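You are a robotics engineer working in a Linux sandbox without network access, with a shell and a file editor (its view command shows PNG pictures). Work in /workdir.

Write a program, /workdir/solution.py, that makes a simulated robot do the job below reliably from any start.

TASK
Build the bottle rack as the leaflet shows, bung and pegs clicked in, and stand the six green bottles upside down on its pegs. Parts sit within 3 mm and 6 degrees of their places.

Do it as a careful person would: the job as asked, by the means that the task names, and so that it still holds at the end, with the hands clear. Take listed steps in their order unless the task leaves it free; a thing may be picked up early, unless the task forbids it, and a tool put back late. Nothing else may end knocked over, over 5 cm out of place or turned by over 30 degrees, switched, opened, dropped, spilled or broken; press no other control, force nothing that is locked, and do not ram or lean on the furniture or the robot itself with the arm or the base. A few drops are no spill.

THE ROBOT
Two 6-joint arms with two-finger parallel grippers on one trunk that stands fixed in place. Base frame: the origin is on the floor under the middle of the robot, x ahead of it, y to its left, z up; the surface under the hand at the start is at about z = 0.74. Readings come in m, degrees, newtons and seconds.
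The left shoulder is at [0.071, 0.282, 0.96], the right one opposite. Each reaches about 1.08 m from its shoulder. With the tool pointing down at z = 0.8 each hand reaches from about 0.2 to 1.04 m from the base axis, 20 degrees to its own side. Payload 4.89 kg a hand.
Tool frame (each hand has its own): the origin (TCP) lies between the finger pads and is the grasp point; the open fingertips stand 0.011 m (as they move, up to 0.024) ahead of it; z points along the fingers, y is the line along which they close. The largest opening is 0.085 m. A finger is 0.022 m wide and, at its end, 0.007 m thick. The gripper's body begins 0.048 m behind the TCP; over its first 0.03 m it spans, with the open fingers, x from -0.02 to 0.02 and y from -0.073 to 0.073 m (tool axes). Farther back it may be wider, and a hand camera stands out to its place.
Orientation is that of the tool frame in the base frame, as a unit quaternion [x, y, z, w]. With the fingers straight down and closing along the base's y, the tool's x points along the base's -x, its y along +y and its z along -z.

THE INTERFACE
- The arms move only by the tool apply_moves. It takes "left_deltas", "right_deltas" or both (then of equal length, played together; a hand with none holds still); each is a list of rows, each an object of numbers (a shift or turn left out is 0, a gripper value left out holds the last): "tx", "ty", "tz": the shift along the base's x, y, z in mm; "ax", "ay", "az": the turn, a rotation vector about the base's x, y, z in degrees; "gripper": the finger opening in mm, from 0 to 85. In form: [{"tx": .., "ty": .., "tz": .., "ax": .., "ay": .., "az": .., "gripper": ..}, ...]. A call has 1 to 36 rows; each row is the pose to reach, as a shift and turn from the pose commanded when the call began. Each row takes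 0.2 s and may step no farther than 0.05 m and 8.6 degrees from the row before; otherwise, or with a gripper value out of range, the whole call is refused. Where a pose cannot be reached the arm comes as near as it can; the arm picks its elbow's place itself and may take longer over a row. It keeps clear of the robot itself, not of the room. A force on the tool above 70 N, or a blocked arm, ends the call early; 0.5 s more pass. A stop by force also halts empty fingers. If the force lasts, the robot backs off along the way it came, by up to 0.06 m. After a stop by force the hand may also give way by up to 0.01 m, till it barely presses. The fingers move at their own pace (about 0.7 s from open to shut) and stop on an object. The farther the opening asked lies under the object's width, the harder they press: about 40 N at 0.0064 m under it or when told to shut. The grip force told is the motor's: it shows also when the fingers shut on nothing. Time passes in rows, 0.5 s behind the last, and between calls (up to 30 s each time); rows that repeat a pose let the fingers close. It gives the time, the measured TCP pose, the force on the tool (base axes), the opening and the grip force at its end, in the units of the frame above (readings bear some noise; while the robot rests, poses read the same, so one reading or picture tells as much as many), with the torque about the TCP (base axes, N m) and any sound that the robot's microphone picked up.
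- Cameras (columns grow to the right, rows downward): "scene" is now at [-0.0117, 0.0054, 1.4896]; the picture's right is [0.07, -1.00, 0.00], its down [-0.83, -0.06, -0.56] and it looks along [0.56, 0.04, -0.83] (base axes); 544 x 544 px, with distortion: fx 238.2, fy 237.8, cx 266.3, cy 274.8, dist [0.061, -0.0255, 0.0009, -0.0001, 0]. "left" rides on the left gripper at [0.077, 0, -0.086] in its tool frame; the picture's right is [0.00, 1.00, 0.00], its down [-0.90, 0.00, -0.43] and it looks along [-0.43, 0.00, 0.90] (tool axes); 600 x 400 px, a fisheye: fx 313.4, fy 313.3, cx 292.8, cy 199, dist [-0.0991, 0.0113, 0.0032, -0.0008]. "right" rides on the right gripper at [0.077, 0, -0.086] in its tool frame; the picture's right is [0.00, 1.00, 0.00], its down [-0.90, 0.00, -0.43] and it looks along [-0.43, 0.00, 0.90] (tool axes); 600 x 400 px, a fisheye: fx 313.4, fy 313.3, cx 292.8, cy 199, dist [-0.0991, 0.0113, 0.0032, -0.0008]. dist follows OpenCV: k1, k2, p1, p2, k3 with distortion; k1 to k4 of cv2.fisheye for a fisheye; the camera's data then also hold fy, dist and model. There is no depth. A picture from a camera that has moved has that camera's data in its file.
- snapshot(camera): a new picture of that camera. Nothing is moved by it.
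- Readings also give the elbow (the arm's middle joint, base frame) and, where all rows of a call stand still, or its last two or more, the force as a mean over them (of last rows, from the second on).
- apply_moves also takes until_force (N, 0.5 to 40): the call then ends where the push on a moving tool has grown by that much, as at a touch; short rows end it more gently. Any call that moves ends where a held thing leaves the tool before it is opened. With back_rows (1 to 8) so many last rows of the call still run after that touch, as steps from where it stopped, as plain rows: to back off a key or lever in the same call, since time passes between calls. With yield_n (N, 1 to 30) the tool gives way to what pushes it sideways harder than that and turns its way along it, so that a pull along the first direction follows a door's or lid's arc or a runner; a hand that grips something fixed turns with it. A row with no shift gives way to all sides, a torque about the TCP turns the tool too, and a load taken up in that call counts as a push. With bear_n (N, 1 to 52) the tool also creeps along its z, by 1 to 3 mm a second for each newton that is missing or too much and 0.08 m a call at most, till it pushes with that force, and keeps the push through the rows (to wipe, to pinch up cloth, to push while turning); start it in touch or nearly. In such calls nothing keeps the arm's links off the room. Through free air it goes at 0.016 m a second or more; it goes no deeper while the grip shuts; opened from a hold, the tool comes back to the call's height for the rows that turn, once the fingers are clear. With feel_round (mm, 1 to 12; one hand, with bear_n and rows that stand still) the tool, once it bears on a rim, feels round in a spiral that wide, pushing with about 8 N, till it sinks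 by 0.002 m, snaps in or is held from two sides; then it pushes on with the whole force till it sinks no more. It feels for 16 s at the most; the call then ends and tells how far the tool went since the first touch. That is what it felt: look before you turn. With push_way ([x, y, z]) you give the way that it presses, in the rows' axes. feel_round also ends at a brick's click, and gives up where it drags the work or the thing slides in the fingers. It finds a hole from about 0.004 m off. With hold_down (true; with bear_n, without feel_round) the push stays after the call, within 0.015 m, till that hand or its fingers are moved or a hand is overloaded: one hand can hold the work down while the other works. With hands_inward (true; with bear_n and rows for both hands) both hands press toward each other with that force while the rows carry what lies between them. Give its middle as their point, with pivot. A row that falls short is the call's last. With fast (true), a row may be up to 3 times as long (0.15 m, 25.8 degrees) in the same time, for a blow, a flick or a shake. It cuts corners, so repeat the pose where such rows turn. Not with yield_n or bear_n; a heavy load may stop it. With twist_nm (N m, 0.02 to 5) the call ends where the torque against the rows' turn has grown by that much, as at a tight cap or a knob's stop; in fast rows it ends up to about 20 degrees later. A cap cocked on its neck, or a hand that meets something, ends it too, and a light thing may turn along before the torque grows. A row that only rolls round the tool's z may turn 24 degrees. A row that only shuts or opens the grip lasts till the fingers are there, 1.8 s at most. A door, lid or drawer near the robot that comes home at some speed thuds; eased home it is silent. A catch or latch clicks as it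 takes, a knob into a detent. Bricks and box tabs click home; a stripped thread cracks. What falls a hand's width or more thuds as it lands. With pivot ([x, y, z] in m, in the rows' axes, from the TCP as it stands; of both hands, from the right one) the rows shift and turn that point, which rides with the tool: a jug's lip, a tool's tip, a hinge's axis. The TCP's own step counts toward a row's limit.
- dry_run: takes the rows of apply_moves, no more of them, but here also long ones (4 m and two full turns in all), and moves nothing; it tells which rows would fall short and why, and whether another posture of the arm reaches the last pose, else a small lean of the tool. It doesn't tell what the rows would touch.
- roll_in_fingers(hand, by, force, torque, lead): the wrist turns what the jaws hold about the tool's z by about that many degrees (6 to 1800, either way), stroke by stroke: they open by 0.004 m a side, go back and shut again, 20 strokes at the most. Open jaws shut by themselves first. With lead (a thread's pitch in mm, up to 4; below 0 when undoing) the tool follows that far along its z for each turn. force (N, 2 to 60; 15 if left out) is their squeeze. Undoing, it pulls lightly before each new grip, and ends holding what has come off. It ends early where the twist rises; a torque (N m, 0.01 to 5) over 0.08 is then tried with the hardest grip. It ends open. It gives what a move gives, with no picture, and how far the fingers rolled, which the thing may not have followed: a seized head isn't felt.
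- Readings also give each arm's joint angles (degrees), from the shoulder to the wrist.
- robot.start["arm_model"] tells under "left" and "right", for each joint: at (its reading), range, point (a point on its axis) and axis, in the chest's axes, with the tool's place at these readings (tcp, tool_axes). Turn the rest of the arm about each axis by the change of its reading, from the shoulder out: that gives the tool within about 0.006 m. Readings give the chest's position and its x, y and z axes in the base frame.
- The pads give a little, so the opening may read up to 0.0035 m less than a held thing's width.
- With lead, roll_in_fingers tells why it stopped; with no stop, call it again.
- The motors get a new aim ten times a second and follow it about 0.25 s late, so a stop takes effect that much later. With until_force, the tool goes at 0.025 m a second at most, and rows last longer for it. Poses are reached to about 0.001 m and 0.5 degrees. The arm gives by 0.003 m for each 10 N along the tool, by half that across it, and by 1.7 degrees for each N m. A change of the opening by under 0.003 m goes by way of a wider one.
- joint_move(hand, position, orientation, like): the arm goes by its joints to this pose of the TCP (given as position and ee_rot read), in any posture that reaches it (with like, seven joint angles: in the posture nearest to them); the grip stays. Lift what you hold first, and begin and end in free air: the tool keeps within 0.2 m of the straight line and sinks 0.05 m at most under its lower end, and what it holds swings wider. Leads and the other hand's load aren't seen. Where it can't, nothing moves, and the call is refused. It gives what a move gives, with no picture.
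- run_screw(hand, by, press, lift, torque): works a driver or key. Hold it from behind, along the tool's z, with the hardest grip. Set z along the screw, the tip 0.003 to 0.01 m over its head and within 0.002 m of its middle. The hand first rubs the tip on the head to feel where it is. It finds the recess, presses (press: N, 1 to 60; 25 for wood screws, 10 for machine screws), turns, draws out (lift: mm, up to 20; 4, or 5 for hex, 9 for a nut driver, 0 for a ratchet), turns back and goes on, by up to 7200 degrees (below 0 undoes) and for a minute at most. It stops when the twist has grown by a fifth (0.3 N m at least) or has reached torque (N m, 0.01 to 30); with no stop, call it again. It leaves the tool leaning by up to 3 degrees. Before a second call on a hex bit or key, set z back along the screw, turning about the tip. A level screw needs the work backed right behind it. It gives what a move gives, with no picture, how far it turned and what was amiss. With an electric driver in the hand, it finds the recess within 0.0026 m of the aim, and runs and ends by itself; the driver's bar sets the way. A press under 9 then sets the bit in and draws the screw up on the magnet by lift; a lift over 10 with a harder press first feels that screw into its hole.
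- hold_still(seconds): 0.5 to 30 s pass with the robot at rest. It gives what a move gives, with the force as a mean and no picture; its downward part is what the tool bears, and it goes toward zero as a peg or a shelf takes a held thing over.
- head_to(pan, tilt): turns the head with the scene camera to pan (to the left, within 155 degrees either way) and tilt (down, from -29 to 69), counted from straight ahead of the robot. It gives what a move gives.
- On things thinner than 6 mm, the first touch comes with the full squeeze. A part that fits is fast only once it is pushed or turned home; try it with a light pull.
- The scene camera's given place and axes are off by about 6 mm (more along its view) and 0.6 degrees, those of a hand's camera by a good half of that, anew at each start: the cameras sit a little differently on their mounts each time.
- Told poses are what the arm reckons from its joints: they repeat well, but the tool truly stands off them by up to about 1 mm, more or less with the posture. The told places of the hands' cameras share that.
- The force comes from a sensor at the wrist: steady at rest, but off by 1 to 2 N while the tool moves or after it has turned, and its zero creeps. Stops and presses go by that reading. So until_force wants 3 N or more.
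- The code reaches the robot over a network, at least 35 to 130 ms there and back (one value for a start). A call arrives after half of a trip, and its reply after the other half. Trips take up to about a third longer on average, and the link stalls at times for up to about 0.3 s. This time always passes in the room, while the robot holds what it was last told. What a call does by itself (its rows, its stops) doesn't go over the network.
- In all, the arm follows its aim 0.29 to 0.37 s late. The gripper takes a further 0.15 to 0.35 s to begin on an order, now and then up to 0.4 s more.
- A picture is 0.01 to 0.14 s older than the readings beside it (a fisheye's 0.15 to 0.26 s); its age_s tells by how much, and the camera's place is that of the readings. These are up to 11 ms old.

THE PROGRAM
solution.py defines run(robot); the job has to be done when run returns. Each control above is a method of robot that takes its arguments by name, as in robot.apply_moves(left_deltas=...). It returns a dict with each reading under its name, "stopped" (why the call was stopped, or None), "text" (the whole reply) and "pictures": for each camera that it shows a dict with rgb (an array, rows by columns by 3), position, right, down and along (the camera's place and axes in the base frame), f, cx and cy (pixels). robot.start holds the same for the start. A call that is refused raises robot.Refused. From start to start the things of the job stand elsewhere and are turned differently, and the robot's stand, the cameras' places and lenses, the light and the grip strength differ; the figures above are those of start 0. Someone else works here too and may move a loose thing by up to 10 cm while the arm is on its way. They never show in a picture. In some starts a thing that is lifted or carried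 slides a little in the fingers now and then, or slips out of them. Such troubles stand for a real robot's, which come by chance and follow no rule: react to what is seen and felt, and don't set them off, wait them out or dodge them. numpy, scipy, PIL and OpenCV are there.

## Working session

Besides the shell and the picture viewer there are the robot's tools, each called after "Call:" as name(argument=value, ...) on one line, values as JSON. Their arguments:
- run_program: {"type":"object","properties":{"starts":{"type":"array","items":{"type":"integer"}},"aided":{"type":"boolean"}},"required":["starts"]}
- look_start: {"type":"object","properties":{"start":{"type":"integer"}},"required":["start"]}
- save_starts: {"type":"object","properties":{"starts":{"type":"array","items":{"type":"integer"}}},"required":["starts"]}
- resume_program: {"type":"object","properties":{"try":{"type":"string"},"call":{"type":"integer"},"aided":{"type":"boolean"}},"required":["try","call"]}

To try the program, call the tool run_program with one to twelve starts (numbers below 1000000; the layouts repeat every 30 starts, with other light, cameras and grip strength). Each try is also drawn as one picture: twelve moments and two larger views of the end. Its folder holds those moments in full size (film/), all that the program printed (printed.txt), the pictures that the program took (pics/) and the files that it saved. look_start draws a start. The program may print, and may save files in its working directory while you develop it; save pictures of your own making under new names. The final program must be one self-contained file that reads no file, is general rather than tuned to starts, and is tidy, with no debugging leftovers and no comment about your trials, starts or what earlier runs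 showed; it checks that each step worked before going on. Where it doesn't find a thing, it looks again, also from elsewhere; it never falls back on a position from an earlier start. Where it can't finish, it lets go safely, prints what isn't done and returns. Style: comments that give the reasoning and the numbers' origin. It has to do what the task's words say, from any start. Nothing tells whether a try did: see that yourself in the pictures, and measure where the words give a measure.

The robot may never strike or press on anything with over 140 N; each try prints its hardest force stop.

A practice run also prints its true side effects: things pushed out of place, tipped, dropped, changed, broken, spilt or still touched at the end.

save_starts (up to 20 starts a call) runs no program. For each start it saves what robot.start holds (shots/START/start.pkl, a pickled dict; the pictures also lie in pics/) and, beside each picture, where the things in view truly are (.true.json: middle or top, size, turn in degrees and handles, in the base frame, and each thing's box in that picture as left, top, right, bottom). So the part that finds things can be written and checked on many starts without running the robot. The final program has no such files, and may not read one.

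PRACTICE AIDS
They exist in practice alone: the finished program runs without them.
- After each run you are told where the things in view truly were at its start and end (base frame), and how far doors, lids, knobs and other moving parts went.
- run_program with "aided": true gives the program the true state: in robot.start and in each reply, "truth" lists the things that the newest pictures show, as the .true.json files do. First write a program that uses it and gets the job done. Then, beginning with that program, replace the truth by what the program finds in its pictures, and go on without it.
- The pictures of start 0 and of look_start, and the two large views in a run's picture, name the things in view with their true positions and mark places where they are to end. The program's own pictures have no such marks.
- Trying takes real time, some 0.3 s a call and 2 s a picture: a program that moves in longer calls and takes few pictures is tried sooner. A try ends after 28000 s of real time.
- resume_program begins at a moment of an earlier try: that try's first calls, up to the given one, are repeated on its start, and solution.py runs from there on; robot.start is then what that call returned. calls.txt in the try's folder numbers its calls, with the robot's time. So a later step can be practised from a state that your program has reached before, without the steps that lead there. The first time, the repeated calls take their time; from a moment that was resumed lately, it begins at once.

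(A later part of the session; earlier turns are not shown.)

```bash
cd /workdir && sed -n 831,1230p solution.py
```

```text
        for cost, pose in sorted(options, key=lambda option: option[0]):
            heading = heading_of(pose[:3] - self.base)
            pose = pose_at(pose[:3], heading + wrap(pose[3] - heading), *pose[4:])
            cost += abs(pose[3] - heading / 2) / 90
            cost += 12 * sum(apart(pose, other) < 0.03 and abs(pose[3] - other[3]) < 35 for other in self.blocked)
            if cost < best[0] and self.reaches(pose) and self.reaches(shifted(pose, UP * rise)):
                body = self.spheres(pose, gaps)
                bulk = body[body[:, 3] > 0.01]
                # All but the fingers must stay above the trays' rims, which are lower than the pan's.
                room = min(clearance(bulk, obstacles), (bulk[:, 2] - bulk[:, 3]).min() - TABLE_Z - PAN.height)
                least = min(room, clearance(body, obstacles))
                cost += max(0, 0.025 - room) / 0.005 + max(0, 0.005 - least) / 0.001
                if least > 0.001 and cost < best[0]:
                    best = cost, pose
        return best[1]

    @staticmethod
    def line(start, end, step=0.045):
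        """Poses from start to end, in steps that one row may take (0.05 m and 8.6 degrees)."""
        probes = [axes_of(pose) for pose in np.linspace(start, end, 7)]
        arc = 6 * max(angle_between(a, b) for a, b in zip(probes, probes[1:]))
        rows = int(max(1, np.ceil(np.linalg.norm(end[:3] - start[:3]) / step), np.ceil(arc / 8.0)))
        return list(np.linspace(start, end, rows + 1)[1:])

    def play(self, poses, gap=None, settle=0, **options):
        """Run through poses and stand still for settle rows. Returns True if a touch that was asked for ended it."""
        start, poses = self.pose, list(poses) + [poses[-1]] * settle
        if angle_between(axes_of(poses[0]), self.commanded[1]) > 8.5:
            poses.insert(0, self.pose)
        for first in range(0, len(poses), 36):
            part, rows = poses[first:first + 36], []
            for pose in part:
                turn = Rotation.from_matrix(axes_of(pose) @ self.commanded[1].T).as_rotvec(degrees=True)
                values = np.r_[(pose[:3] - self.commanded[0]) * 1000, turn]
                rows.append(dict(zip(("tx", "ty", "tz", "ax", "ay", "az"), values.tolist())))
            if gap is not None and first == 0:
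                rows[0]["gripper"] = float(np.clip(gap * 1000, 0, 85))
            reply = self.robot.apply_moves(**{self.name + "_deltas": rows}, **options)
            self.read(reply)
            stopped, short = reply["stopped"] or "", "out of reach" in reply["text"]
            if stopped or short or "bear_n" in options:
                # Rows count from the commanded pose, which the robot resets in these cases.
                self.pose = min([self.pose] + part, key=lambda pose: angle_between(axes_of(pose), self.axes))
                self.take_measured_pose()
            else:
                self.pose, self.commanded = part[-1], (part[-1][:3], axes_of(part[-1]))
            if self.has_lost_load("left the tool" in stopped):
                raise Setback("the %s hand's load slipped out" % self.name)
            if "as was asked" in stopped:
                return True
            if stopped or (short and np.linalg.norm(self.position - part[-1][:3]) > 0.01):
                reached = np.linalg.norm(np.array(poses)[:, :3] - self.position, axis=1).argmin()
                self.blocked.append(poses[-1])
                self.way_back = poses[:reached][::-1] + [start]
                raise Setback(stopped or "the %s arm fell short" % self.name)
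        return False

    def back_off(self):
        way_back, self.way_back = self.way_back, []
        if way_back:
            self.play(self.line(self.pose, way_back[0]) + way_back[1:])

    def take_measured_pose(self):
        self.pose = np.r_[self.position, self.pose[3:]]
        self.commanded = self.position, self.axes

    def move(self, pose, step=0.035, **options):
        return self.play(self.line(self.pose, pose, step), **options)

    def lift(self, height, **options):
        self.move(shifted(self.pose, UP * height), 0.015, **options)

    def move_exactly(self, pose, **options):
        """Move through free air, and take out what earlier stops have left of an offset."""
        for _ in range(2):
            self.move(pose, 0.02, settle=2, **options)
            if np.linalg.norm(self.position - pose[:3]) < 0.0006 and angle_between(axes_of(pose), self.axes) < 0.4:
                break
            self.take_measured_pose()

    def lower(self, pose, force):
        """Go gently toward a pose until something resists. Returns by how much the hand stays above it."""
        for _ in range(4):
            height = self.position[2]
            touched = self.move(pose, 0.005, settle=1, until_force=force)
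            # A glancing touch ends the call as well, so only a stop without headway counts.
            if not touched or height - self.position[2] < 0.003 or self.position[2] - pose[2] < 0.002:
                break
        return self.position[2] - pose[2]

    def fingers(self, gap):
        self.play([self.pose], gap=gap, settle=1)

    def release(self, gap):
        self.load = None
        self.fingers(gap)
        self.take_measured_pose()

    def within_reach(self, pose):
        """The pose, drawn in if it is too far, or pushed out if the elbow would fold beyond 155 degrees."""
        inward = unit((self.base - pose[:3]) * [1, 1, 0])
        for _ in range(8):
            spare = self.posture(pose)[0]
            if 0.004 <= spare <= 0.637:
                break
            pose = shifted(pose, (np.clip(spare, 0.005, 0.63) - spare) * inward)
        return pose

    def travel(self, goal, things, gap=None, lowest=0.0):
        """Go up, across and down, at the least height that clears the things well, and come to rest."""
        start, things = self.pose, self.besides_load(things)
        across = [start] + self.line(start, goal, 0.04)
        obstacles, loose = spheres_of(things), spheres_of(thing for thing in things if thing.kind is not LEAFLET)
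        # Loose things may have been shifted by up to 0.1 m since they were seen, so a long way allows
        # for that. With a load it allows for less, as what is carried low does not fall far.
        slack = min(0.03 if self.load else 0.1, apart(start, goal) / 2)
        lowest, best = max(lowest, min(start[2], goal[2])), (-np.inf, None)
        for height in np.arange(lowest, max(1.22, lowest + 0.01), 0.015):
            level = [self.within_reach(shifted(pose, UP * max(0, height - pose[2]))) for pose in across]
            body = np.vstack([self.spheres(pose, max(self.gap, gap or 0), self.load) for pose in level])
            room = min(clearance(body, obstacles), clearance(body, loose, slack),
                       (body[:, 2] - body[:, 3]).min() - TABLE_Z - 0.01)
            if room > best[0] + 0.002:
                best = room, level
            if room > 0.015:
                break
        poses = []
        for a, b in zip([start] + best[1], best[1] + [goal]):
            if not np.allclose(a, b):
                poses += self.line(a, b)
        self.play(poses or [goal], gap=gap, settle=2)
        self.take_measured_pose()


# Keeping track of what is where

# What there is to find. Things with a colour of their own come first, as they hide parts of the others.
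COUNTS = {BOTTLE: 6, PEG: 6, PAN: 1, LEAFLET: 1, RAIL: 2, BUNG: 1}
SAFE_Z = 1.11                         # the fingers pass 0.08 m over the leaflet, which is the tallest thing
# Places from which every part of the table is seen at least twice; each hand ends out of the other's way.
SURVEY = {"left": ((0.72, 0.35), (0.47, 0.15), (0.42, 0.5)),
          "right": ((0.72, -0.2), (0.72, -0.45), (0.47, -0.1), (0.42, -0.5))}


class Seat:
    """A place in the rack, given on the thing in another seat, and the thing that is known to be in it."""

    def __init__(self, kind, base=None, offset=(0, 0, 0), axes=np.eye(3)):
        self.kind, self.base, self.local = kind, base, Thing(kind, offset, axes)
        self.thing = None

    def wanted(self):
        return self.local.carried(self.base.thing.foot, self.base.thing.axes)

    def holds(self, thing):
        """Whether a thing is in this seat. A rail between its ribs and a bottle round its peg have some
        1 mm of play and are off by 8 mm or more otherwise, which leaves room for the errors of measuring."""
        if thing is None or thing.kind is not self.kind or self.base.thing is None:
            return False
        ends = [(0.13, 0, 0), (-0.13, 0, 0)] if self.kind is RAIL else [UP * self.kind.height * 0.7]
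        off = cdist(thing.at(ends), self.wanted().at(ends)).min(1).max()
        return off < (0.008 if self.kind is BOTTLE else 0.004) and abs(thing.tilt - self.local.tilt) < 9


class Bench:
    """What is believed to stand where, and the looking that keeps it true."""

    def __init__(self, arms):
        self.arms, self.things, self.surveys = arms, [], 0
        self.homes = []             # the loose things as they were first seen
        self.bare = []              # points on the table that are well clear of trays and edges
        self.mirages = []           # finds that a close look has refuted
        self.doubted = []           # things, as they stood when a close picture failed to show them
        self.hemmed = []            # things for which room is being made
        self.snagged = []           # things, as they stood when something else came up with them
        self.pan = Seat(PAN)
        rails = [Seat(RAIL, self.pan, offset) for offset in RAIL_SEATS]
        pegs = [[Seat(PEG, rail, (x, 0, PEG_SEAT_Z)) for x in STUDS] for rail in rails]
        bottles = [[Seat(BOTTLE, peg, UP * (BOTTLE_SEAT_Z + BOTTLE.height), about("x", 180)) for peg in row]
                   for row in pegs]
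        self.steps = {"the bung": [Seat(BUNG, self.pan, BUNG_SEAT)],
                      "the first rail": rails[:1], "the second rail": rails[1:],
                      "the first row of pegs": pegs[0], "the second row of pegs": pegs[1],
                      "the first row of bottles": bottles[0], "the second row of bottles": bottles[1]}
        self.seats = [seat for step in self.steps.values() for seat in step]

    def besides(self, thing):
        return [other for other in self.things if other is not thing]

    def loose(self):
        fixed = [seat.thing for seat in self.seats] + [arm.load.thing for arm in self.arms if arm.load]
        return [thing for thing in self.things if thing not in fixed]

    def missing(self):
        counts = {kind: count - sum(thing.kind is kind for thing in self.things) for kind, count in COUNTS.items()}
        return {kind: count for kind, count in counts.items() if count}

    def is_stuck(self, thing):
        return sum(overlaps(thing, [other]) for other in self.snagged) > 1

    def next_seats(self):
        """The empty seats of the first step that is not done, leaving out what a stuck thing makes impossible."""
        spent = [seat.kind for seat in self.seats if seat.thing] + [t.kind for t in self.loose() if self.is_stuck(t)]
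        steps = [[seat for seat in step if seat.base.thing and not seat.thing] for step in self.steps.values()
                 if spent.count(step[0].kind) < COUNTS[step[0].kind]]
        return next(filter(None, steps), [])

    def resting_places(self, thing):
        """(cost, place) options to put a thing down: upright where one of its kind has stood, on bare table, or
        where the rails have lain, in a tray that it cannot roll out of. There it may also be left in another way,
        to be taken anew. A bottle, being wider than a rail, goes between the two rails' places."""
        kind, others = thing.kind, spheres_of(self.besides(thing))
        places = [(0, home) for home in self.homes if home.kind is kind and home.tilt < 1]
        spots = [[home.at((x, 0, 0)) for x in (0, 0.06, -0.06)] for home in self.homes
                 if home.kind is RAIL and (kind is not BOTTLE or home.lowest > TABLE_Z + FLOOR / 2)]
        if kind is RAIL:
            places += [(36, Thing(RAIL, home.foot, home.axes @ about("x", 180)).put_on(home.foot))
                       for _, home in places]
        else:
            places += [(4, Thing(kind, spot)) for spot in sorted(self.bare, key=lambda at: apart(at, thing.foot))[:30]]
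            # Lying, it points to the middle of the arms' reach, as the hand that stands it up leans that way.
            places += [(tilt / 5, Thing(kind, spot, about("ZY", [180 * (spot[0] > 0.6) + turn, tilt])).put_on(spot))
                       for spot in (np.mean(spots, 0) if spots and kind is BOTTLE else np.reshape(spots, (-1, 3)))
                       for tilt in {BUNG: (0,), PEG: (0, 98), BOTTLE: (0, 90, 180)}[kind]
                       for turn in ((30, -30) if tilt % 180 else (0,))]
        # The open hand needs 0.075 m to either side of what it takes.
        rooms = [(cost, place, clearance(place.spheres(), others)) for cost, place in places
                 if clearance(place.spheres(), spheres_of(self.hemmed)) > 0.08]
        ample = 0.14 if kind is BUNG else 0.07      # the bung may topple and then need a leaning hand
        return [(cost + max(0, ample - room) / 0.01 + 5 * apart(place.foot, thing.foot), place)
                for cost, place, room in rooms if room > 0.005]

    def update(self, thing, measured):
        """Take a new measure of a thing; what is seated on it goes along."""
        thing.become(measured)
        for seat in self.seats:
            if seat.thing and seat.base.thing is thing:
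                self.update(seat.thing, seat.wanted())

    def make_way_for(self, worker=None, goal=None):
        """Take the other hands aside, and farther if the worker is or comes near. A load stays over the table."""
        for arm in self.arms:
            x, y, slant = (self.pan.thing.foot[0], 0.4, arm.pose[4]) if arm.load else (0.42, 0.5, 0)
            aside = arm.within_reach(pose_at((x, arm.side * y, SAFE_Z), 0, slant))
            if worker and not arm.load:
                body = np.vstack([worker.spheres(pose, 0) for pose in (worker.pose, goal) if pose is not None])
                if min(apart(aside, sphere) for sphere in body) < 0.2:
                    aside = shifted(aside, (-0.16, arm.side * 0.08, 0.05))
            if arm is not worker and np.linalg.norm(arm.position - aside[:3]) > 0.01:
                arm.travel(aside, self.things)

    def survey(self):
        """Look over the whole table with both hands, from other places each time."""
        ahead, yaw = ((0, 0), (0.1, 40), (-0.06, -40))[self.surveys % 3]
        views = []
        for arm in self.arms:
            if self.surveys:
                self.make_way_for(arm)
            own = []
            for x, y in SURVEY[arm.name]:
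                arm.travel(arm.within_reach(pose_at((x + ahead, y, SAFE_Z), yaw)), self.things, 0.085, SAFE_Z)
                own.append(arm.look())
            if not arm.pads.certain:
                arm.calibrate(max(arm.pads, seeming_pads(own), key=lambda pads: pads.convincing * pads.match), own)
            views += own
        self.review(views, REACH)
        self.surveys += 1
        self.bare = bare_table(views, self.things)
        self.homes += [copy.copy(thing) for thing in self.loose() if not overlaps(thing, self.homes)
                       and sum(home.kind is thing.kind for home in self.homes) < COUNTS[thing.kind]]

    def look_round(self, point, distance):
        """Pictures of a place from three sides, taken with a free hand from this far if there is room. It keeps
        0.25 m from a hand that waits with a load, as that one does not go out of the way."""
        arm = min(self.arms, key=lambda arm: (bool(arm.load), apart(arm.position, point)))
        point, views = np.r_[point[:2], TABLE_Z], []
        waiting = [other for other in self.arms if other.load]
        if waiting:
            self.make_way_for(arm)
        for side in (-60, 0, 60):
            aims = [pose_at(point, heading_of(point - arm.base) + side * share, slant)
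                    for share in (1, 0.6, 1.4) for slant in (-10, 0, 10, 20, 30)]
            options = [(abs(aim[4]) / 10 + abs(aim[3] - aims[0][3]) / 8 + 30 * more,
                        shifted(aim, -axes_of(aim) @ (CAMERA_AT + CAMERA_ALONG * (distance + more))))
                       for aim in aims for more in (0, 0.04, 0.08, 0.12, 0.16)]
            options = [option for option in options if all(apart(option[1], other.pose) > 0.25 for other in waiting)]
            pose = arm.choose(options, 0.085, 0, self.things)
            if pose is not None:
                self.make_way_for(arm, pose)
                arm.travel(pose, self.things, 0.085)
                views.append(arm.look())
        if self.pan.thing:
            arm.calibrate(trued_pads(arm.pads, views, self.pan.thing, self.besides(self.pan.thing)), views)
        return views

    def inspect(self, point):
        """Review what is round a place, and the whole table if something stays missing.
        From 0.36 m a picture takes in the whole pan, at about 1 mm a pixel."""
        views = self.look_round(point, 0.36)
        if len(views) > 1:
            self.review(views, square(point, 0.3))
        if self.missing() and not any(arm.load for arm in self.arms):
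            self.survey()
        if self.missing():
            self.mirages.clear()

    def examine(self, thing):
        """Find a small thing anew from close by, to tell how it lies and on what."""
        views, thing.tumbled = self.look_round(thing.middle, 0.2), False
        if len(views) > 1:
            others = self.besides(thing)
            found = find(thing.kind, views, square(thing.middle, thing.kind.height + 0.03), others)
            if found:
                thing.become(found[0])
            elif self.doubt(thing) or all(view.lacks(thing, others) for view in views):
                self.things.remove(thing)
                self.mirages.append(thing)
                raise Setback("a close look shows no %s where one was seen" % thing.kind.name)

    def doubt(self, thing):
        """Whether it counts that a close picture fails to show a thing. It does not if the thing has since been
        seen anew in that place, for then it was hidden by the hand's shadow or by a neighbour."""
        first = not overlaps(thing, self.doubted)
        self.doubted.append(copy.copy(thing))
        return first

    def review(self, views, area):
        """Bring the beliefs in line with pictures of an area: drop what is not there, find what is missing."""
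        loose = self.loose()
        for thing in sorted(self.things, key=lambda thing: (thing.kind in ROUND, thing.kind is RAIL)):
            within = all(area[:2] < thing.foot[:2]) and all(thing.foot[:2] < area[2:])
            if within and thing.kind is not LEAFLET and (thing in loose or thing.kind is RAIL):
                seen = fit(thing, views, (3, 3, 0, 0, 0, 1), self.besides(thing), 2.5 if thing.kind is RAIL else 4)
                if seen.seen > 1 and seen.certain and thing.tilt < 1:
                    self.update(thing, seen)
                elif thing.kind is PAN:
                    self.follow_pan(seen, views)
                elif seen.seen > 1.3 and thing in loose:
                    self.things.remove(thing)
        self.review_bottles_on_pegs(views)
        for kind, count in self.missing().items():
            # An open drain is as dark as the bung, and must not be taken for it.
            drains = [fit(drain_of(pan), views, (2, 2, 0, 0, 0, 0)) for pan in self.things if pan.kind is PAN]
            decoys = self.mirages + [drain for drain in drains if drain.certain or not self.surveys]
            for thing in find(kind, views, area, self.things + decoys, count):
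                thing.tumbled = thing.tilt > 1 or self.surveys > 0
                self.things.append(self.take_pan(thing, views) if kind is PAN else thing)
        for seat in self.seats:
            if seat.thing is None and seat.kind in (RAIL, BOTTLE):
                seat.thing = next(filter(seat.holds, self.loose()), None)
            if seat.thing is None and seat.kind is BOTTLE and seat.base.thing:
                self.review_peg(seat.base, views)

    def review_peg(self, seat, views):
        """A falling bottle can knock a peg off its catch. One that is fast seems to lean by 4 degrees at most."""
        seen = fit(seat.thing, views, (2, 2, 2, 10, 10, 0), self.besides(seat.thing), blur=8, pivot=seat.thing.foot)
        if seen.seen > 2 and (seen.match < 0.2 or seen.certain and seen.tilt > 8):
            self.things.remove(seat.thing)
            seat.thing = None

    def review_bottles_on_pegs(self, views):
        """See that the bottles on the rack are still there, and whether a missing one has dropped onto a peg."""
        for seat in self.seats:
            if seat.kind is BOTTLE and seat.thing:
                if sum(view.lacks(seat.thing, self.besides(seat.thing)) for view in views) > 1:
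                    self.things.remove(seat.thing)
                    seat.thing = None
            elif seat.kind is BOTTLE and seat.base.thing and BOTTLE in self.missing():
                seen = fit(seat.wanted(), views, (2, 2, 0, 1, 1, 0), self.besides(seat.base.thing))
                if seen.seen > 0.5 and seen.convincing:
                    seat.thing = seat.wanted()
                    self.things.append(seat.thing)

    def take_pan(self, found, views):
        """Turn the pan's x toward its drain, which its outline does not tell."""
        ways = [Thing(PAN, found.foot, found.axes @ about("z", turn)) for turn in (0, 180)]
        self.pan.thing = max(ways, key=lambda way: fit(drain_of(way), views, (2, 2, 0, 0, 0, 0), self.things).match)
        return self.pan.thing

    def follow_pan(self, in_place, views):
        """A pan that fits badly in its place is partly covered, or has been shifted; a tray farther off is not it."""
        pan = self.pan.thing
        found = find(PAN, views, square(pan.foot, 0.3), self.besides(pan))
        best = max([in_place] + [other for other in found if apart(other.foot, pan.foot) < 0.15],
                   key=lambda other: other.match)
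        if best.convincing and best.seen > 1:
            self.update(pan, Thing(PAN, best.foot, about("z", pan.yaw + wrap(best.yaw - pan.yaw, 180))))

    def confirm(self, target, view):
        """Measure the target, if any, anew in a close picture, and see that the things round it are still there."""
        gone = [thing for thing in self.loose() if thing.kind in ROUND and thing is not target
                and apart(thing.foot, view.tool[0]) < 0.3 and view.lacks(thing, self.besides(thing))]
        if target:
            seen = refit(target, view, self.besides(target))
            if seen.seen > 0.25 and seen.convincing:
                self.update(target, seen)
            elif seen.seen > 0.25:
                gone.insert(0, target)
        gone = list(filter(self.doubt, gone))
        if gone:
```

```bash
cd /workdir && sed -n 1231,1640p solution.py
```

```text
            raise Setback("a %s is not where it was seen" % gone[0].kind.name)


# Ways to take and to put things

# The width at which a thing is taken, the opening to come with, the rise from which the fingers clear it,
# whether work can go on with this grip or the thing must be put down first, and the (cost, pose) options.
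Grip = namedtuple("Grip", "width opening rise direct poses")
LET_GO = 0.012                        # by so much the fingers open from a thing that they have put down
WEIGHTS = {BUNG: 0.1, RAIL: 0.8, PEG: 0.2, BOTTLE: 1.7}      # N, as the wrist feels them
PUSHES = (22, 35)                     # N; a click takes up to 12, and the wrist's zero is off by up to 6


def upright_grip(thing, width, opening, rise, floor, lead, slants, direct=True, shifts=(0,)):
    """A grip from above, with the pads' lowest corner at floor over the thing's foot and its axis crossing the
    pads by lead ahead of the TCP. The first of the slants is preferred, and the least shift along its x."""
    poses = []
    for slant, yaw, shift in itertools.product(slants, range(0, 360, 180 if thing.kind is RAIL else 10), shifts):
        sine, cosine = np.sin(np.radians(slant)), np.cos(np.radians(slant))
        point = thing.at((shift, 0, floor + (fingertip(width) - lead) * cosine + 0.011 * abs(sine)))
        axes = thing.axes @ axes_of(pose_at(point, yaw, slant))
        poses.append((2 * slants.index(slant) + 50 * abs(shift), pose_of(point - lead * axes[:, 2], axes)))
    return Grip(width, opening, rise, direct, poses)


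def fallen_grip(thing, width, opening, rise, heights, depth, slants=(-150, 150)):
    """A grip across a fallen thing at one of the heights along its axis, with the pads' lowest corner by up to
    depth under it. The slants count from its axis: the smaller they are, the easier it is to stand it up."""
    poses = []
    for height, yaw, slant in itertools.product(heights, (0, 180), range(slants[0], slants[1] + 1, 5)):
        point = thing.along(height)
        axes = thing.axes @ axes_of(pose_at(point, yaw, slant))
        sine, cosine = axes[2, 0], -axes[2, 2]
        if cosine < 0.5:
            continue
        inset = min(0.018, min(depth, point[2] - thing.lowest - 0.002) / (cosine + abs(sine)))
        tcp = point - axes @ (-np.sign(sine) * np.clip(0.011 - inset, 0, 0.02 * abs(sine)), 0, fingertip(width) - inset)
        palm = np.c_[tcp + [(0.02, 0, -0.048), (-0.02, 0, -0.048)] @ axes.T, (0, 0)]
        if clearance(palm, thing.spheres()) > 0:
            poses.append((abs(slant) / 20 + 3 * (1 - cosine) + 3 * heights.index(height), pose_of(tcp, axes)))
    return Grip(width, opening, rise, False, poses)


def rail_grips(rail):
    def across(as_it_lies, width, opening, floor, direct=False, slants=(0, 15, -15)):
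        shifts = (0, 0.02, -0.02, 0.04, -0.04)      # to keep the knuckles from a neighbour
        return upright_grip(as_it_lies, width, opening, 0.05, floor, 0.016, slants, direct, shifts)

    if rail.tilt < 50:
        # One grip goes down to the rail's very foot, in case that an edge lies lower than it seems to.
        # Where there is no room for a finger beside the rail, its middle stud serves as a handle.
        level = rail.tilt < 1
        return ([across(rail, 0.046, opening, 0.007, level) for opening in ((0.054,) if level else (0.07, 0.054))]
                + [across(rail, 0.046, 0.062, 0.001), upright_grip(rail, 0.009, 0.03, 0.05, 0.015, 0.016, (0,), level)])
    if rail.tilt > 130:
        # With a slant of 30 degrees it can be handed over just like a bottle, which turns it.
        overturned = Thing(RAIL, rail.along(0.014), rail.axes @ about("x", 180))
        return [across(overturned, 0.046, 0.064, 0.002, True, (30,)), across(overturned, 0.046, 0.056, 0.005)]
    side = np.sign(rail.axes[2, 1])
    on_edge = Thing(RAIL, rail.at((0, -side * 0.023, 0.007)), rail.axes @ about("x", -90 * side))
    return [across(on_edge, 0.014, 0.04, 0.03)]


def grips_for(thing):
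    """The ways to take a thing as it stands or lies, the best first."""
    if thing.kind is RAIL:
        return rail_grips(thing)
    if thing.tilt < 20:
        # The slant takes the palm off the top of a peg or bottle, and gives the camera a view of its foot.
        how = {BUNG: (0.0125, 0.04, 0.04, 0.0125, 0.012, (0, 15, 25)),      # by its knob
               PEG: (0.015, 0.04, 0.065, 0.034, 0.0, (25, 15, 35)),
               BOTTLE: (0.026, 0.06, 0.05, 0.1265, 0.007, (30,))}           # by its neck
        return [upright_grip(thing, *how[thing.kind])]
    if thing.kind is BOTTLE:
        return [fallen_grip(thing, 0.056, 0.074, 0.08, (0.07,), 0.026, (-70, 60)),
                fallen_grip(thing, 0.056, 0.07, 0.08, (0.08,), 0.026, (65, 85)),
                fallen_grip(thing, 0.056, 0.064, 0.08, (0.06, 0.08, 0.04, 0.015), 0.01)]
    if thing.kind is PEG:
        # The upper half of its foot stands out above a rail or a rim that its shaft lies against.
        return [fallen_grip(thing, 0.015, 0.03, 0.05, (0.038,), 0.01, (-60, 50)),
                fallen_grip(thing, 0.015, 0.026, 0.05, (0.034,), 0.01, (-120, 120)),
                fallen_grip(thing, 0.03, 0.042, 0.05, (0.006,), 0.005),
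                fallen_grip(thing, 0.03, 0.042, 0.05, (0.006,), -0.0005)]
    # The bung is taken by its flange or, being as long as it is wide, in whatever way there is room for.
    shifts = 0.005 * np.array([(0, 0, 0), (1, 0, 0), (-1, 0, 0), (0, 1, 0), (0, -1, 0), (0, 0, 1), (0, 0, 2)])
    return ([fallen_grip(thing, 0.022, 0.036, 0.04, (0.0085,), 0.007, (-most, most)) for most in (50, 150)]
            + [upright_grip(Thing(BUNG, foot), 0.022, 0.038, 0.04, 0.003, 0.016, (0, 20, 35), False)
               for foot in np.r_[thing.middle[:2], thing.lowest] + shifts])


def placings(load, wanted, cost=0.0):
    """The (cost, pose) options that bring a load to where it is wanted, as it sits in the fingers now. Close over
    the table the hand can only lean so far; a rail then drops flat from the tilt that is left, and the bung
    either stands or topples into a new try."""
    leans = {BUNG: [(45, 20, 360), (45, 0, 360), (20, 10, 360)], RAIL: [(40, 45, 55)]}.get(wanted.kind, [(90, 10, 2)])
    turns = range(0, 360, 180 if wanted.kind is RAIL else 360 if 20 < wanted.tilt < 160 else 10)
    for (slant, swing, tolerance), turn in itertools.product(leans, turns):
        exact = pose_of(np.zeros(3), about("z", turn) @ wanted.axes @ load.held.axes.T)
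        pose = np.r_[exact[:4], np.clip(exact[4:], (-slant, -swing), (slant, swing))]
        tilt, carried = np.linalg.norm(exact - pose), load.held.carried(pose[:3], axes_of(pose))
        if tilt <= tolerance:
            resting = carried.put_on(np.r_[wanted.middle[:2], wanted.lowest])
            yield cost + tilt / 5, shifted(pose, resting.foot - carried.foot)


# The job


class Job:
    """Works through the leaflet one move at a time. Each move is chosen from what the hands hold
    and the seats lack, so after a setback the work goes on from whatever state the pictures show."""

    def __init__(self, robot):
        self.robot = robot
        self.arms = self.left, self.right = Arm(robot, "left"), Arm(robot, "right")
        self.bench = Bench(self.arms)
        self.focus = None             # the place of the latest work
        self.misfits = set()          # (thing, seat) pairs that went home without a click
        self.fumbles = []             # numbers of the grips that have failed since one held

    def build(self):
        moves, troubled, most_done = 0, False, 0
        # Trying every peg on a stud takes up to 11 moves, and getting a fallen thing back about 8. After
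        # 12 missed grasps in a row every grip has been tried, and more would only push things about.
        while moves < 45 and len(self.fumbles) < 12:
            moves, done = moves + 1, sum(bool(seat.thing) for seat in self.bench.seats)
            if done > most_done:
                moves, most_done = 0, done
                self.bench.doubted.clear()
            try:
                if troubled:
                    self.recover()
                    troubled = False
                elif self.bench.missing() and self.bench.surveys < 2:
                    self.bench.survey()
                elif PAN in self.bench.missing():
                    raise Setback("the pan is not in sight")
                elif self.bench.next_seats():
                    self.advance(self.bench.next_seats())
                else:
                    self.bench.inspect(self.bench.pan.thing.foot)
                    if not self.bench.next_seats():
                        return
            except (Setback, self.robot.Refused) as setback:
                print("Setback: %s." % setback)
                troubled = True

    def recover(self):
        """Let what fell come to rest, free the empty hands, and see how things stand."""
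        reply = self.robot.hold_still(seconds=3)
        for arm in self.arms:
            arm.read(reply)
            arm.take_measured_pose()
            arm.has_lost_load()
            arm.back_off()
        for thing in [thing for thing in self.bench.things if thing.lost]:
            self.bench.things.remove(thing)
            self.focus = thing.middle
        self.free_empty_hands()
        if self.focus is None:
            self.bench.survey()
        else:
            self.bench.inspect(self.focus)

    def free_empty_hands(self):
        """Open the fingers from whatever they have caught, and draw back a hand that reaches in sideways."""
        for arm in self.arms:
            if not arm.load and arm.gap < 0.08:
                arm.release(arm.gap + 0.015)
            if not arm.load and abs(arm.pose[5]) > 45:
                arm.move(shifted(arm.pose, (0, arm.side * 0.08, 0)))

    def advance(self, seats):
        """Make the next move toward filling one of these seats, the farthest first."""
        seats = sorted(seats, key=lambda seat: -apart(seat.wanted().foot, self.right.base))

        def seats_for(thing):
            return [seat for seat in seats if seat.kind is thing.kind and (thing, seat) not in self.misfits]

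        useless = [arm for arm in self.arms if arm.load and (arm.makeshift or not seats_for(arm.load.thing))]
        if useless:
            self.set_down(useless[0])
        elif self.right.load:
            seat = seats_for(self.right.load.thing)[0]
            {BUNG: self.click_in, RAIL: self.lay_rail, PEG: self.click_in, BOTTLE: self.stand_on_peg}[seat.kind](seat)
        elif self.left.load:
            self.hand_over()
        else:
            parts = [thing for thing in self.bench.loose() if thing.kind in WEIGHTS and not self.bench.is_stuck(thing)]
            if not any(map(seats_for, parts)):
                self.misfits.clear()
            self.fetch(seats[0].kind, parts, list(filter(seats_for, parts)))

    def approach(self, arm, target, options, gaps, rise):
        """Bring the hand by the rise over the best of the poses that options() gives, with room for the fingers
        at these gaps, and measure the target and the load from there. Returns that pose as corrected."""
        for _ in range(3):
            pose = arm.choose(options(), gaps, rise, self.bench.besides(target))
            if pose is None:
                raise Setback("the %s hand has no room or no reach" % arm.name)
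            self.focus = pose[:3]
            self.bench.make_way_for(arm, pose)
            arm.travel(shifted(pose, UP * rise), self.bench.things, None if arm.load else np.max(gaps))
            view = arm.look()
            if arm.load:
                arm.measure_load(view, self.bench.besides(arm.load.thing))
            self.bench.confirm(target, view)
            corrected = min((option for _, option in options()), default=pose, key=lambda option:
                            angle_between(axes_of(option), axes_of(pose)) + 1000 * apart(option, pose))
            corrected[3] = pose[3] + wrap(corrected[3] - pose[3])
            if apart(corrected, pose) < 0.006:
                return corrected
        raise Setback("the measures under the %s hand do not settle" % arm.name)

    def fetch(self, kind, parts, fitting):
        """Pick up a part that has fallen, since it may lie in the way, or else the nearest of the
        fitting ones. If none of them can be got at, pick up a neighbour that hems them in."""
        needed = [thing for thing in parts if thing.tilt > 1]
        needed += sorted((thing for thing in fitting if thing not in needed),
                         key=lambda thing: (not thing.tumbled, apart(thing.foot, self.bench.pan.thing.foot)))
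        neighbours = [thing for thing in parts
                      if thing not in needed and clearance(thing.spheres(), spheres_of(needed)) < 0.05]
        for thing in needed + neighbours:
            if thing.tumbled and thing.kind in (BUNG, PEG):
                self.bench.examine(thing)
            self.bench.hemmed = needed if thing in neighbours else []
            if self.take(thing):
                return
        raise Setback("no %s is within sight and reach" % kind.name)

    def take(self, thing):
        """Lift a thing, if there is room and reach. What the hand that needs it cannot get,
        the other one takes, to put it down in a better place. Grips that failed are tried last."""
        user, helper = self.arms if thing.kind is BOTTLE or thing.kind is RAIL and thing.tilt > 130 else self.arms[::-1]
        grips, others = grips_for(thing), self.bench.besides(thing)
        for number, arm in itertools.product(sorted(range(len(grips)), key=self.fumbles.count), (user, helper)):
            width, opening, rise, direct, poses = grips[number]
            pose = arm.choose(poses, (opening, width), rise, others)
            if pose is None:
                continue
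            arm.makeshift = arm is helper or not direct or bool(self.bench.hemmed)
            load = Load(thing, thing.relative_to(pose[:3], axes_of(pose)), width)
            if arm.makeshift and arm.choose(self.ways_down(load), width + LET_GO, 0.04, others) is None:
                continue
            pose = self.approach(arm, thing, lambda: grips_for(thing)[number].poses, (opening, width), rise)
            self.fumbles.append(number)
            if arm.lower(pose, 8) > 0.005:
                arm.blocked.append(pose)
                raise Setback("something is in the way of the %s hand" % arm.name)
            arm.grip(thing, width)
            self.lift_off(arm, rise)
            self.fumbles.clear()
            return True
        return False

    def lift_off(self, arm, rise):
        """Lift the load, weighing it on the way. A thing that is jammed on a tray or in the pan would drag that over
        the table, so it is put back. Either adds 3 N or more, while the reading is good to about 1 N."""
        thing, idle = arm.load.thing, max(arm.pull, 0)      # less than zero means that the grip presses it down
        arm.lift(0.02, settle=3)
        if arm.pull - idle > WEIGHTS[thing.kind] + 2.2:
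            arm.lift(-0.02)
            arm.release(arm.load.gap + LET_GO)
            self.bench.snagged.append(copy.copy(thing))
            raise Setback("a %s is stuck to what it stands on" % thing.kind.name)
        arm.lift(rise - 0.02)

    def ways_down(self, load):
        return [option for cost, place in self.bench.resting_places(load.thing)
                for option in placings(load, place, cost)]

    def set_down(self, arm):
        """Put the load on a free place near by, upright if the grip allows. It is only let go once it is
        felt to land, at a height that its uncertain seat in the fingers can account for."""
        thing, opening = arm.load.thing, arm.load.gap + LET_GO
        pose = self.approach(arm, None, lambda: self.ways_down(arm.load), opening, 0.04)
        arm.lower(shifted(pose, -UP * 0.016), 4)
        if not -0.014 < arm.position[2] - pose[2] < 0.019:
            arm.blocked.append(pose)
            raise Setback("a %s has not landed where it was to be put down" % thing.kind.name)
        arm.release(opening)
        thing.become(min((place for _, place in self.bench.resting_places(thing)),
                         key=lambda place: 1000 * apart(place.foot, thing.foot) + abs(place.tilt - thing.tilt)))
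        thing.tumbled = arm.makeshift
        arm.lift(0.06)

    def click_in(self, seat):
        """Press the bung or a peg home. Pegs look alike but do not each catch on every stud, so one that goes
        down in silence is drawn off again. One that stays high has missed: the chamfers take in 2 mm."""
        arm, thing = self.right, self.right.load.thing
        for nudge in ((0, 0), (0.002, 0), (-0.002, 0), (0, 0.002), (0, -0.002)):
            pose = self.approach(arm, seat.base.thing, lambda: placings(arm.load, seat.wanted()), 0.035, 0.05)
            arm.move_exactly(shifted(pose, about("z", pose[3]) @ (*nudge, 0.013)))      # studs are 9 mm high
            arm.clicked = False
            for push in PUSHES:
                arm.play([arm.pose], settle=12, bear_n=push, push_way=[0, 0, -1])
                if arm.clicked:
                    self.let_go_in(seat, 0.035)
                    return
                # Some 4 mm short of home it is riding up on its catch, and would lift the rail or the pan along.
                if not 0.001 < arm.position[2] - pose[2] < 0.006:
                    break
            home = thing.kind is PEG and arm.position[2] - pose[2] < 0.004
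            arm.lift(0.03)
            if home:
                break
        self.misfits.add((thing, seat))
        if not home:
            raise Setback("a %s does not go down in its place" % thing.kind.name)

    def let_go_in(self, seat, opening):
        seat.thing = self.right.load.thing
        self.right.release(opening)
        seat.thing.become(seat.wanted())
        self.right.lift(0.05, settle=1)

    def lay_rail(self, seat):
        """Lower a rail between its ribs, whose chamfers take in 3 mm. It hides the pan's ends from the camera, so
        if it stays high it is tried to either side along its length. It counts as seated once pictures show it so."""
        arm, rail = self.right, self.right.load.thing
        pose = self.approach(arm, seat.base.thing, lambda: placings(arm.load, seat.wanted()), 0.056, 0.04)
        for nudge in (0, -0.003, 0.003, 0):
            nudged = shifted(pose, about("z", pose[3]) @ (nudge, 0, 0))
            arm.move_exactly(shifted(nudged, UP * 0.017))
            if arm.lower(shifted(nudged, -UP * 0.003), 8) < 0.007:
                break
        if arm.position[2] - pose[2] > 0.011:      # higher than on top of the ribs
            raise Setback("something is in the way of a rail")
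        arm.release(0.056)
        rail.become(seat.wanted())
        arm.lift(0.04)
        self.bench.inspect(self.bench.pan.thing.foot)
        if seat.thing is None:
            raise Setback("a rail has not gone down between its ribs")

    def hand_over(self):
        """Pass a bottle, or a rail that has overturned, from the left hand to the right, level and above the
        rack. Both close vertically, since a bottle's weight would turn it between pads that closed sideways."""
        left, right, thing = self.left, self.right, self.left.load.thing
        # Over the table, within the left arm's reach, and 20 degrees off the right wrist's singularity.
        self.focus = place = np.array([np.clip(self.bench.pan.thing.foot[0], 0.52, 0.6), 0.1, 1.02])
        left.travel(pose_at(place + UP * 0.1, 110, 30), self.bench.things)
        right.travel(pose_at(place + (0, -0.37, 0.04), 0, 30), self.bench.things, 0.085)
        left.move(pose_at(place, 180, 30, 90))
        left.makeshift = True      # if this fails, a new grip is more promising than a repeat
        if thing.kind is BOTTLE:
            right.move(pose_at(thing.along(-0.068), 0, 30, 90), settle=2)
            seen = fit(thing, [right.look()], (2, 5, 1, 1, 0, 4), blur=8, pivot=left.position)
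            if not seen.convincing:
                raise Setback("the bottle in the left hand is not where it should be")
            thing.become(seen)
            point, width = thing.along(0.012), 0.056
        else:
            # As deep as the left hand's fingers and beside them, on the side of the rail's middle.
            to_middle = thing.along(0.007) - place
            point, width = place + (np.copysign(0.04, to_middle[0]), 2 * to_middle[1], 0), 0.046
            right.move(pose_at(point - (0, 0.08, 0), 0, 30, 90))
        right.move_exactly(pose_at(point, 0, 30, 90))
        right.makeshift = thing.kind is RAIL
        right.grip(thing, width)
        left.release(0.06)
        left.move(shifted(left.pose, (0, 0.08, 0)))
        self.bench.make_way_for(right)
        right.move(pose_at(place + (0, -0.17, 0.09), 0, 30))

    def stand_on_peg(self, seat):
        """Lower a bottle over its peg until its mouth is felt to land, and see that it stays when let go."""
        arm, bottle, as_gripped = self.right, self.right.load.thing, self.right.load
        pose = self.approach(arm, seat.base.thing, lambda: placings(arm.load, seat.wanted()), 0.068, 0.09)
        arm.move_exactly(shifted(pose, UP * 0.076))      # the peg reaches 67 mm into the bottle
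        arm.lower(shifted(pose, -UP * 0.016), 6)
        # Its length in the fingers is only known to 7 mm, being seen end-on.
        if not -0.014 < arm.position[2] - pose[2] < 0.012:
            arm.move(shifted(pose, UP * 0.09), 0.01)
            arm.load = as_gripped      # so that the errors of repeated measures do not add up
            raise Setback("a bottle has not landed on the foot of its peg")
        self.let_go_in(seat, 0.068)
        if arm.look().lacks(bottle, self.bench.besides(bottle)):
            seat.thing, bottle.lost = None, True
            raise Setback("a bottle has not stayed on its peg")

    def finish(self):
        """Put down what the hands hold, take them clear, and tell how far the job got."""
        for arm in self.arms:
            for way in (self.set_down, self.set_down, self.set_down_below):
                with contextlib.suppress(Setback, self.robot.Refused):
                    if arm.load:
                        way(arm)
        with contextlib.suppress(Setback, self.robot.Refused):
            self.free_empty_hands()
            self.bench.make_way_for()
        undone = ["%s (%d of %d in place)" % (name, sum(bool(seat.thing) for seat in seats), len(seats))
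                  for name, seats in self.bench.steps.items() if not all(seat.thing for seat in seats)]
        print("Not done: %s." % ", ".join(undone) if undone else "The rack is built and holds the six bottles.")

    @staticmethod
    def set_down_below(arm):
        arm.lower(shifted(arm.pose, UP * (TABLE_Z - arm.load.thing.lowest)), 4)
        arm.release(arm.load.gap + LET_GO)


def run(robot):
    job = Job(robot)
    try:
        job.build()
    finally:
        job.finish()
```

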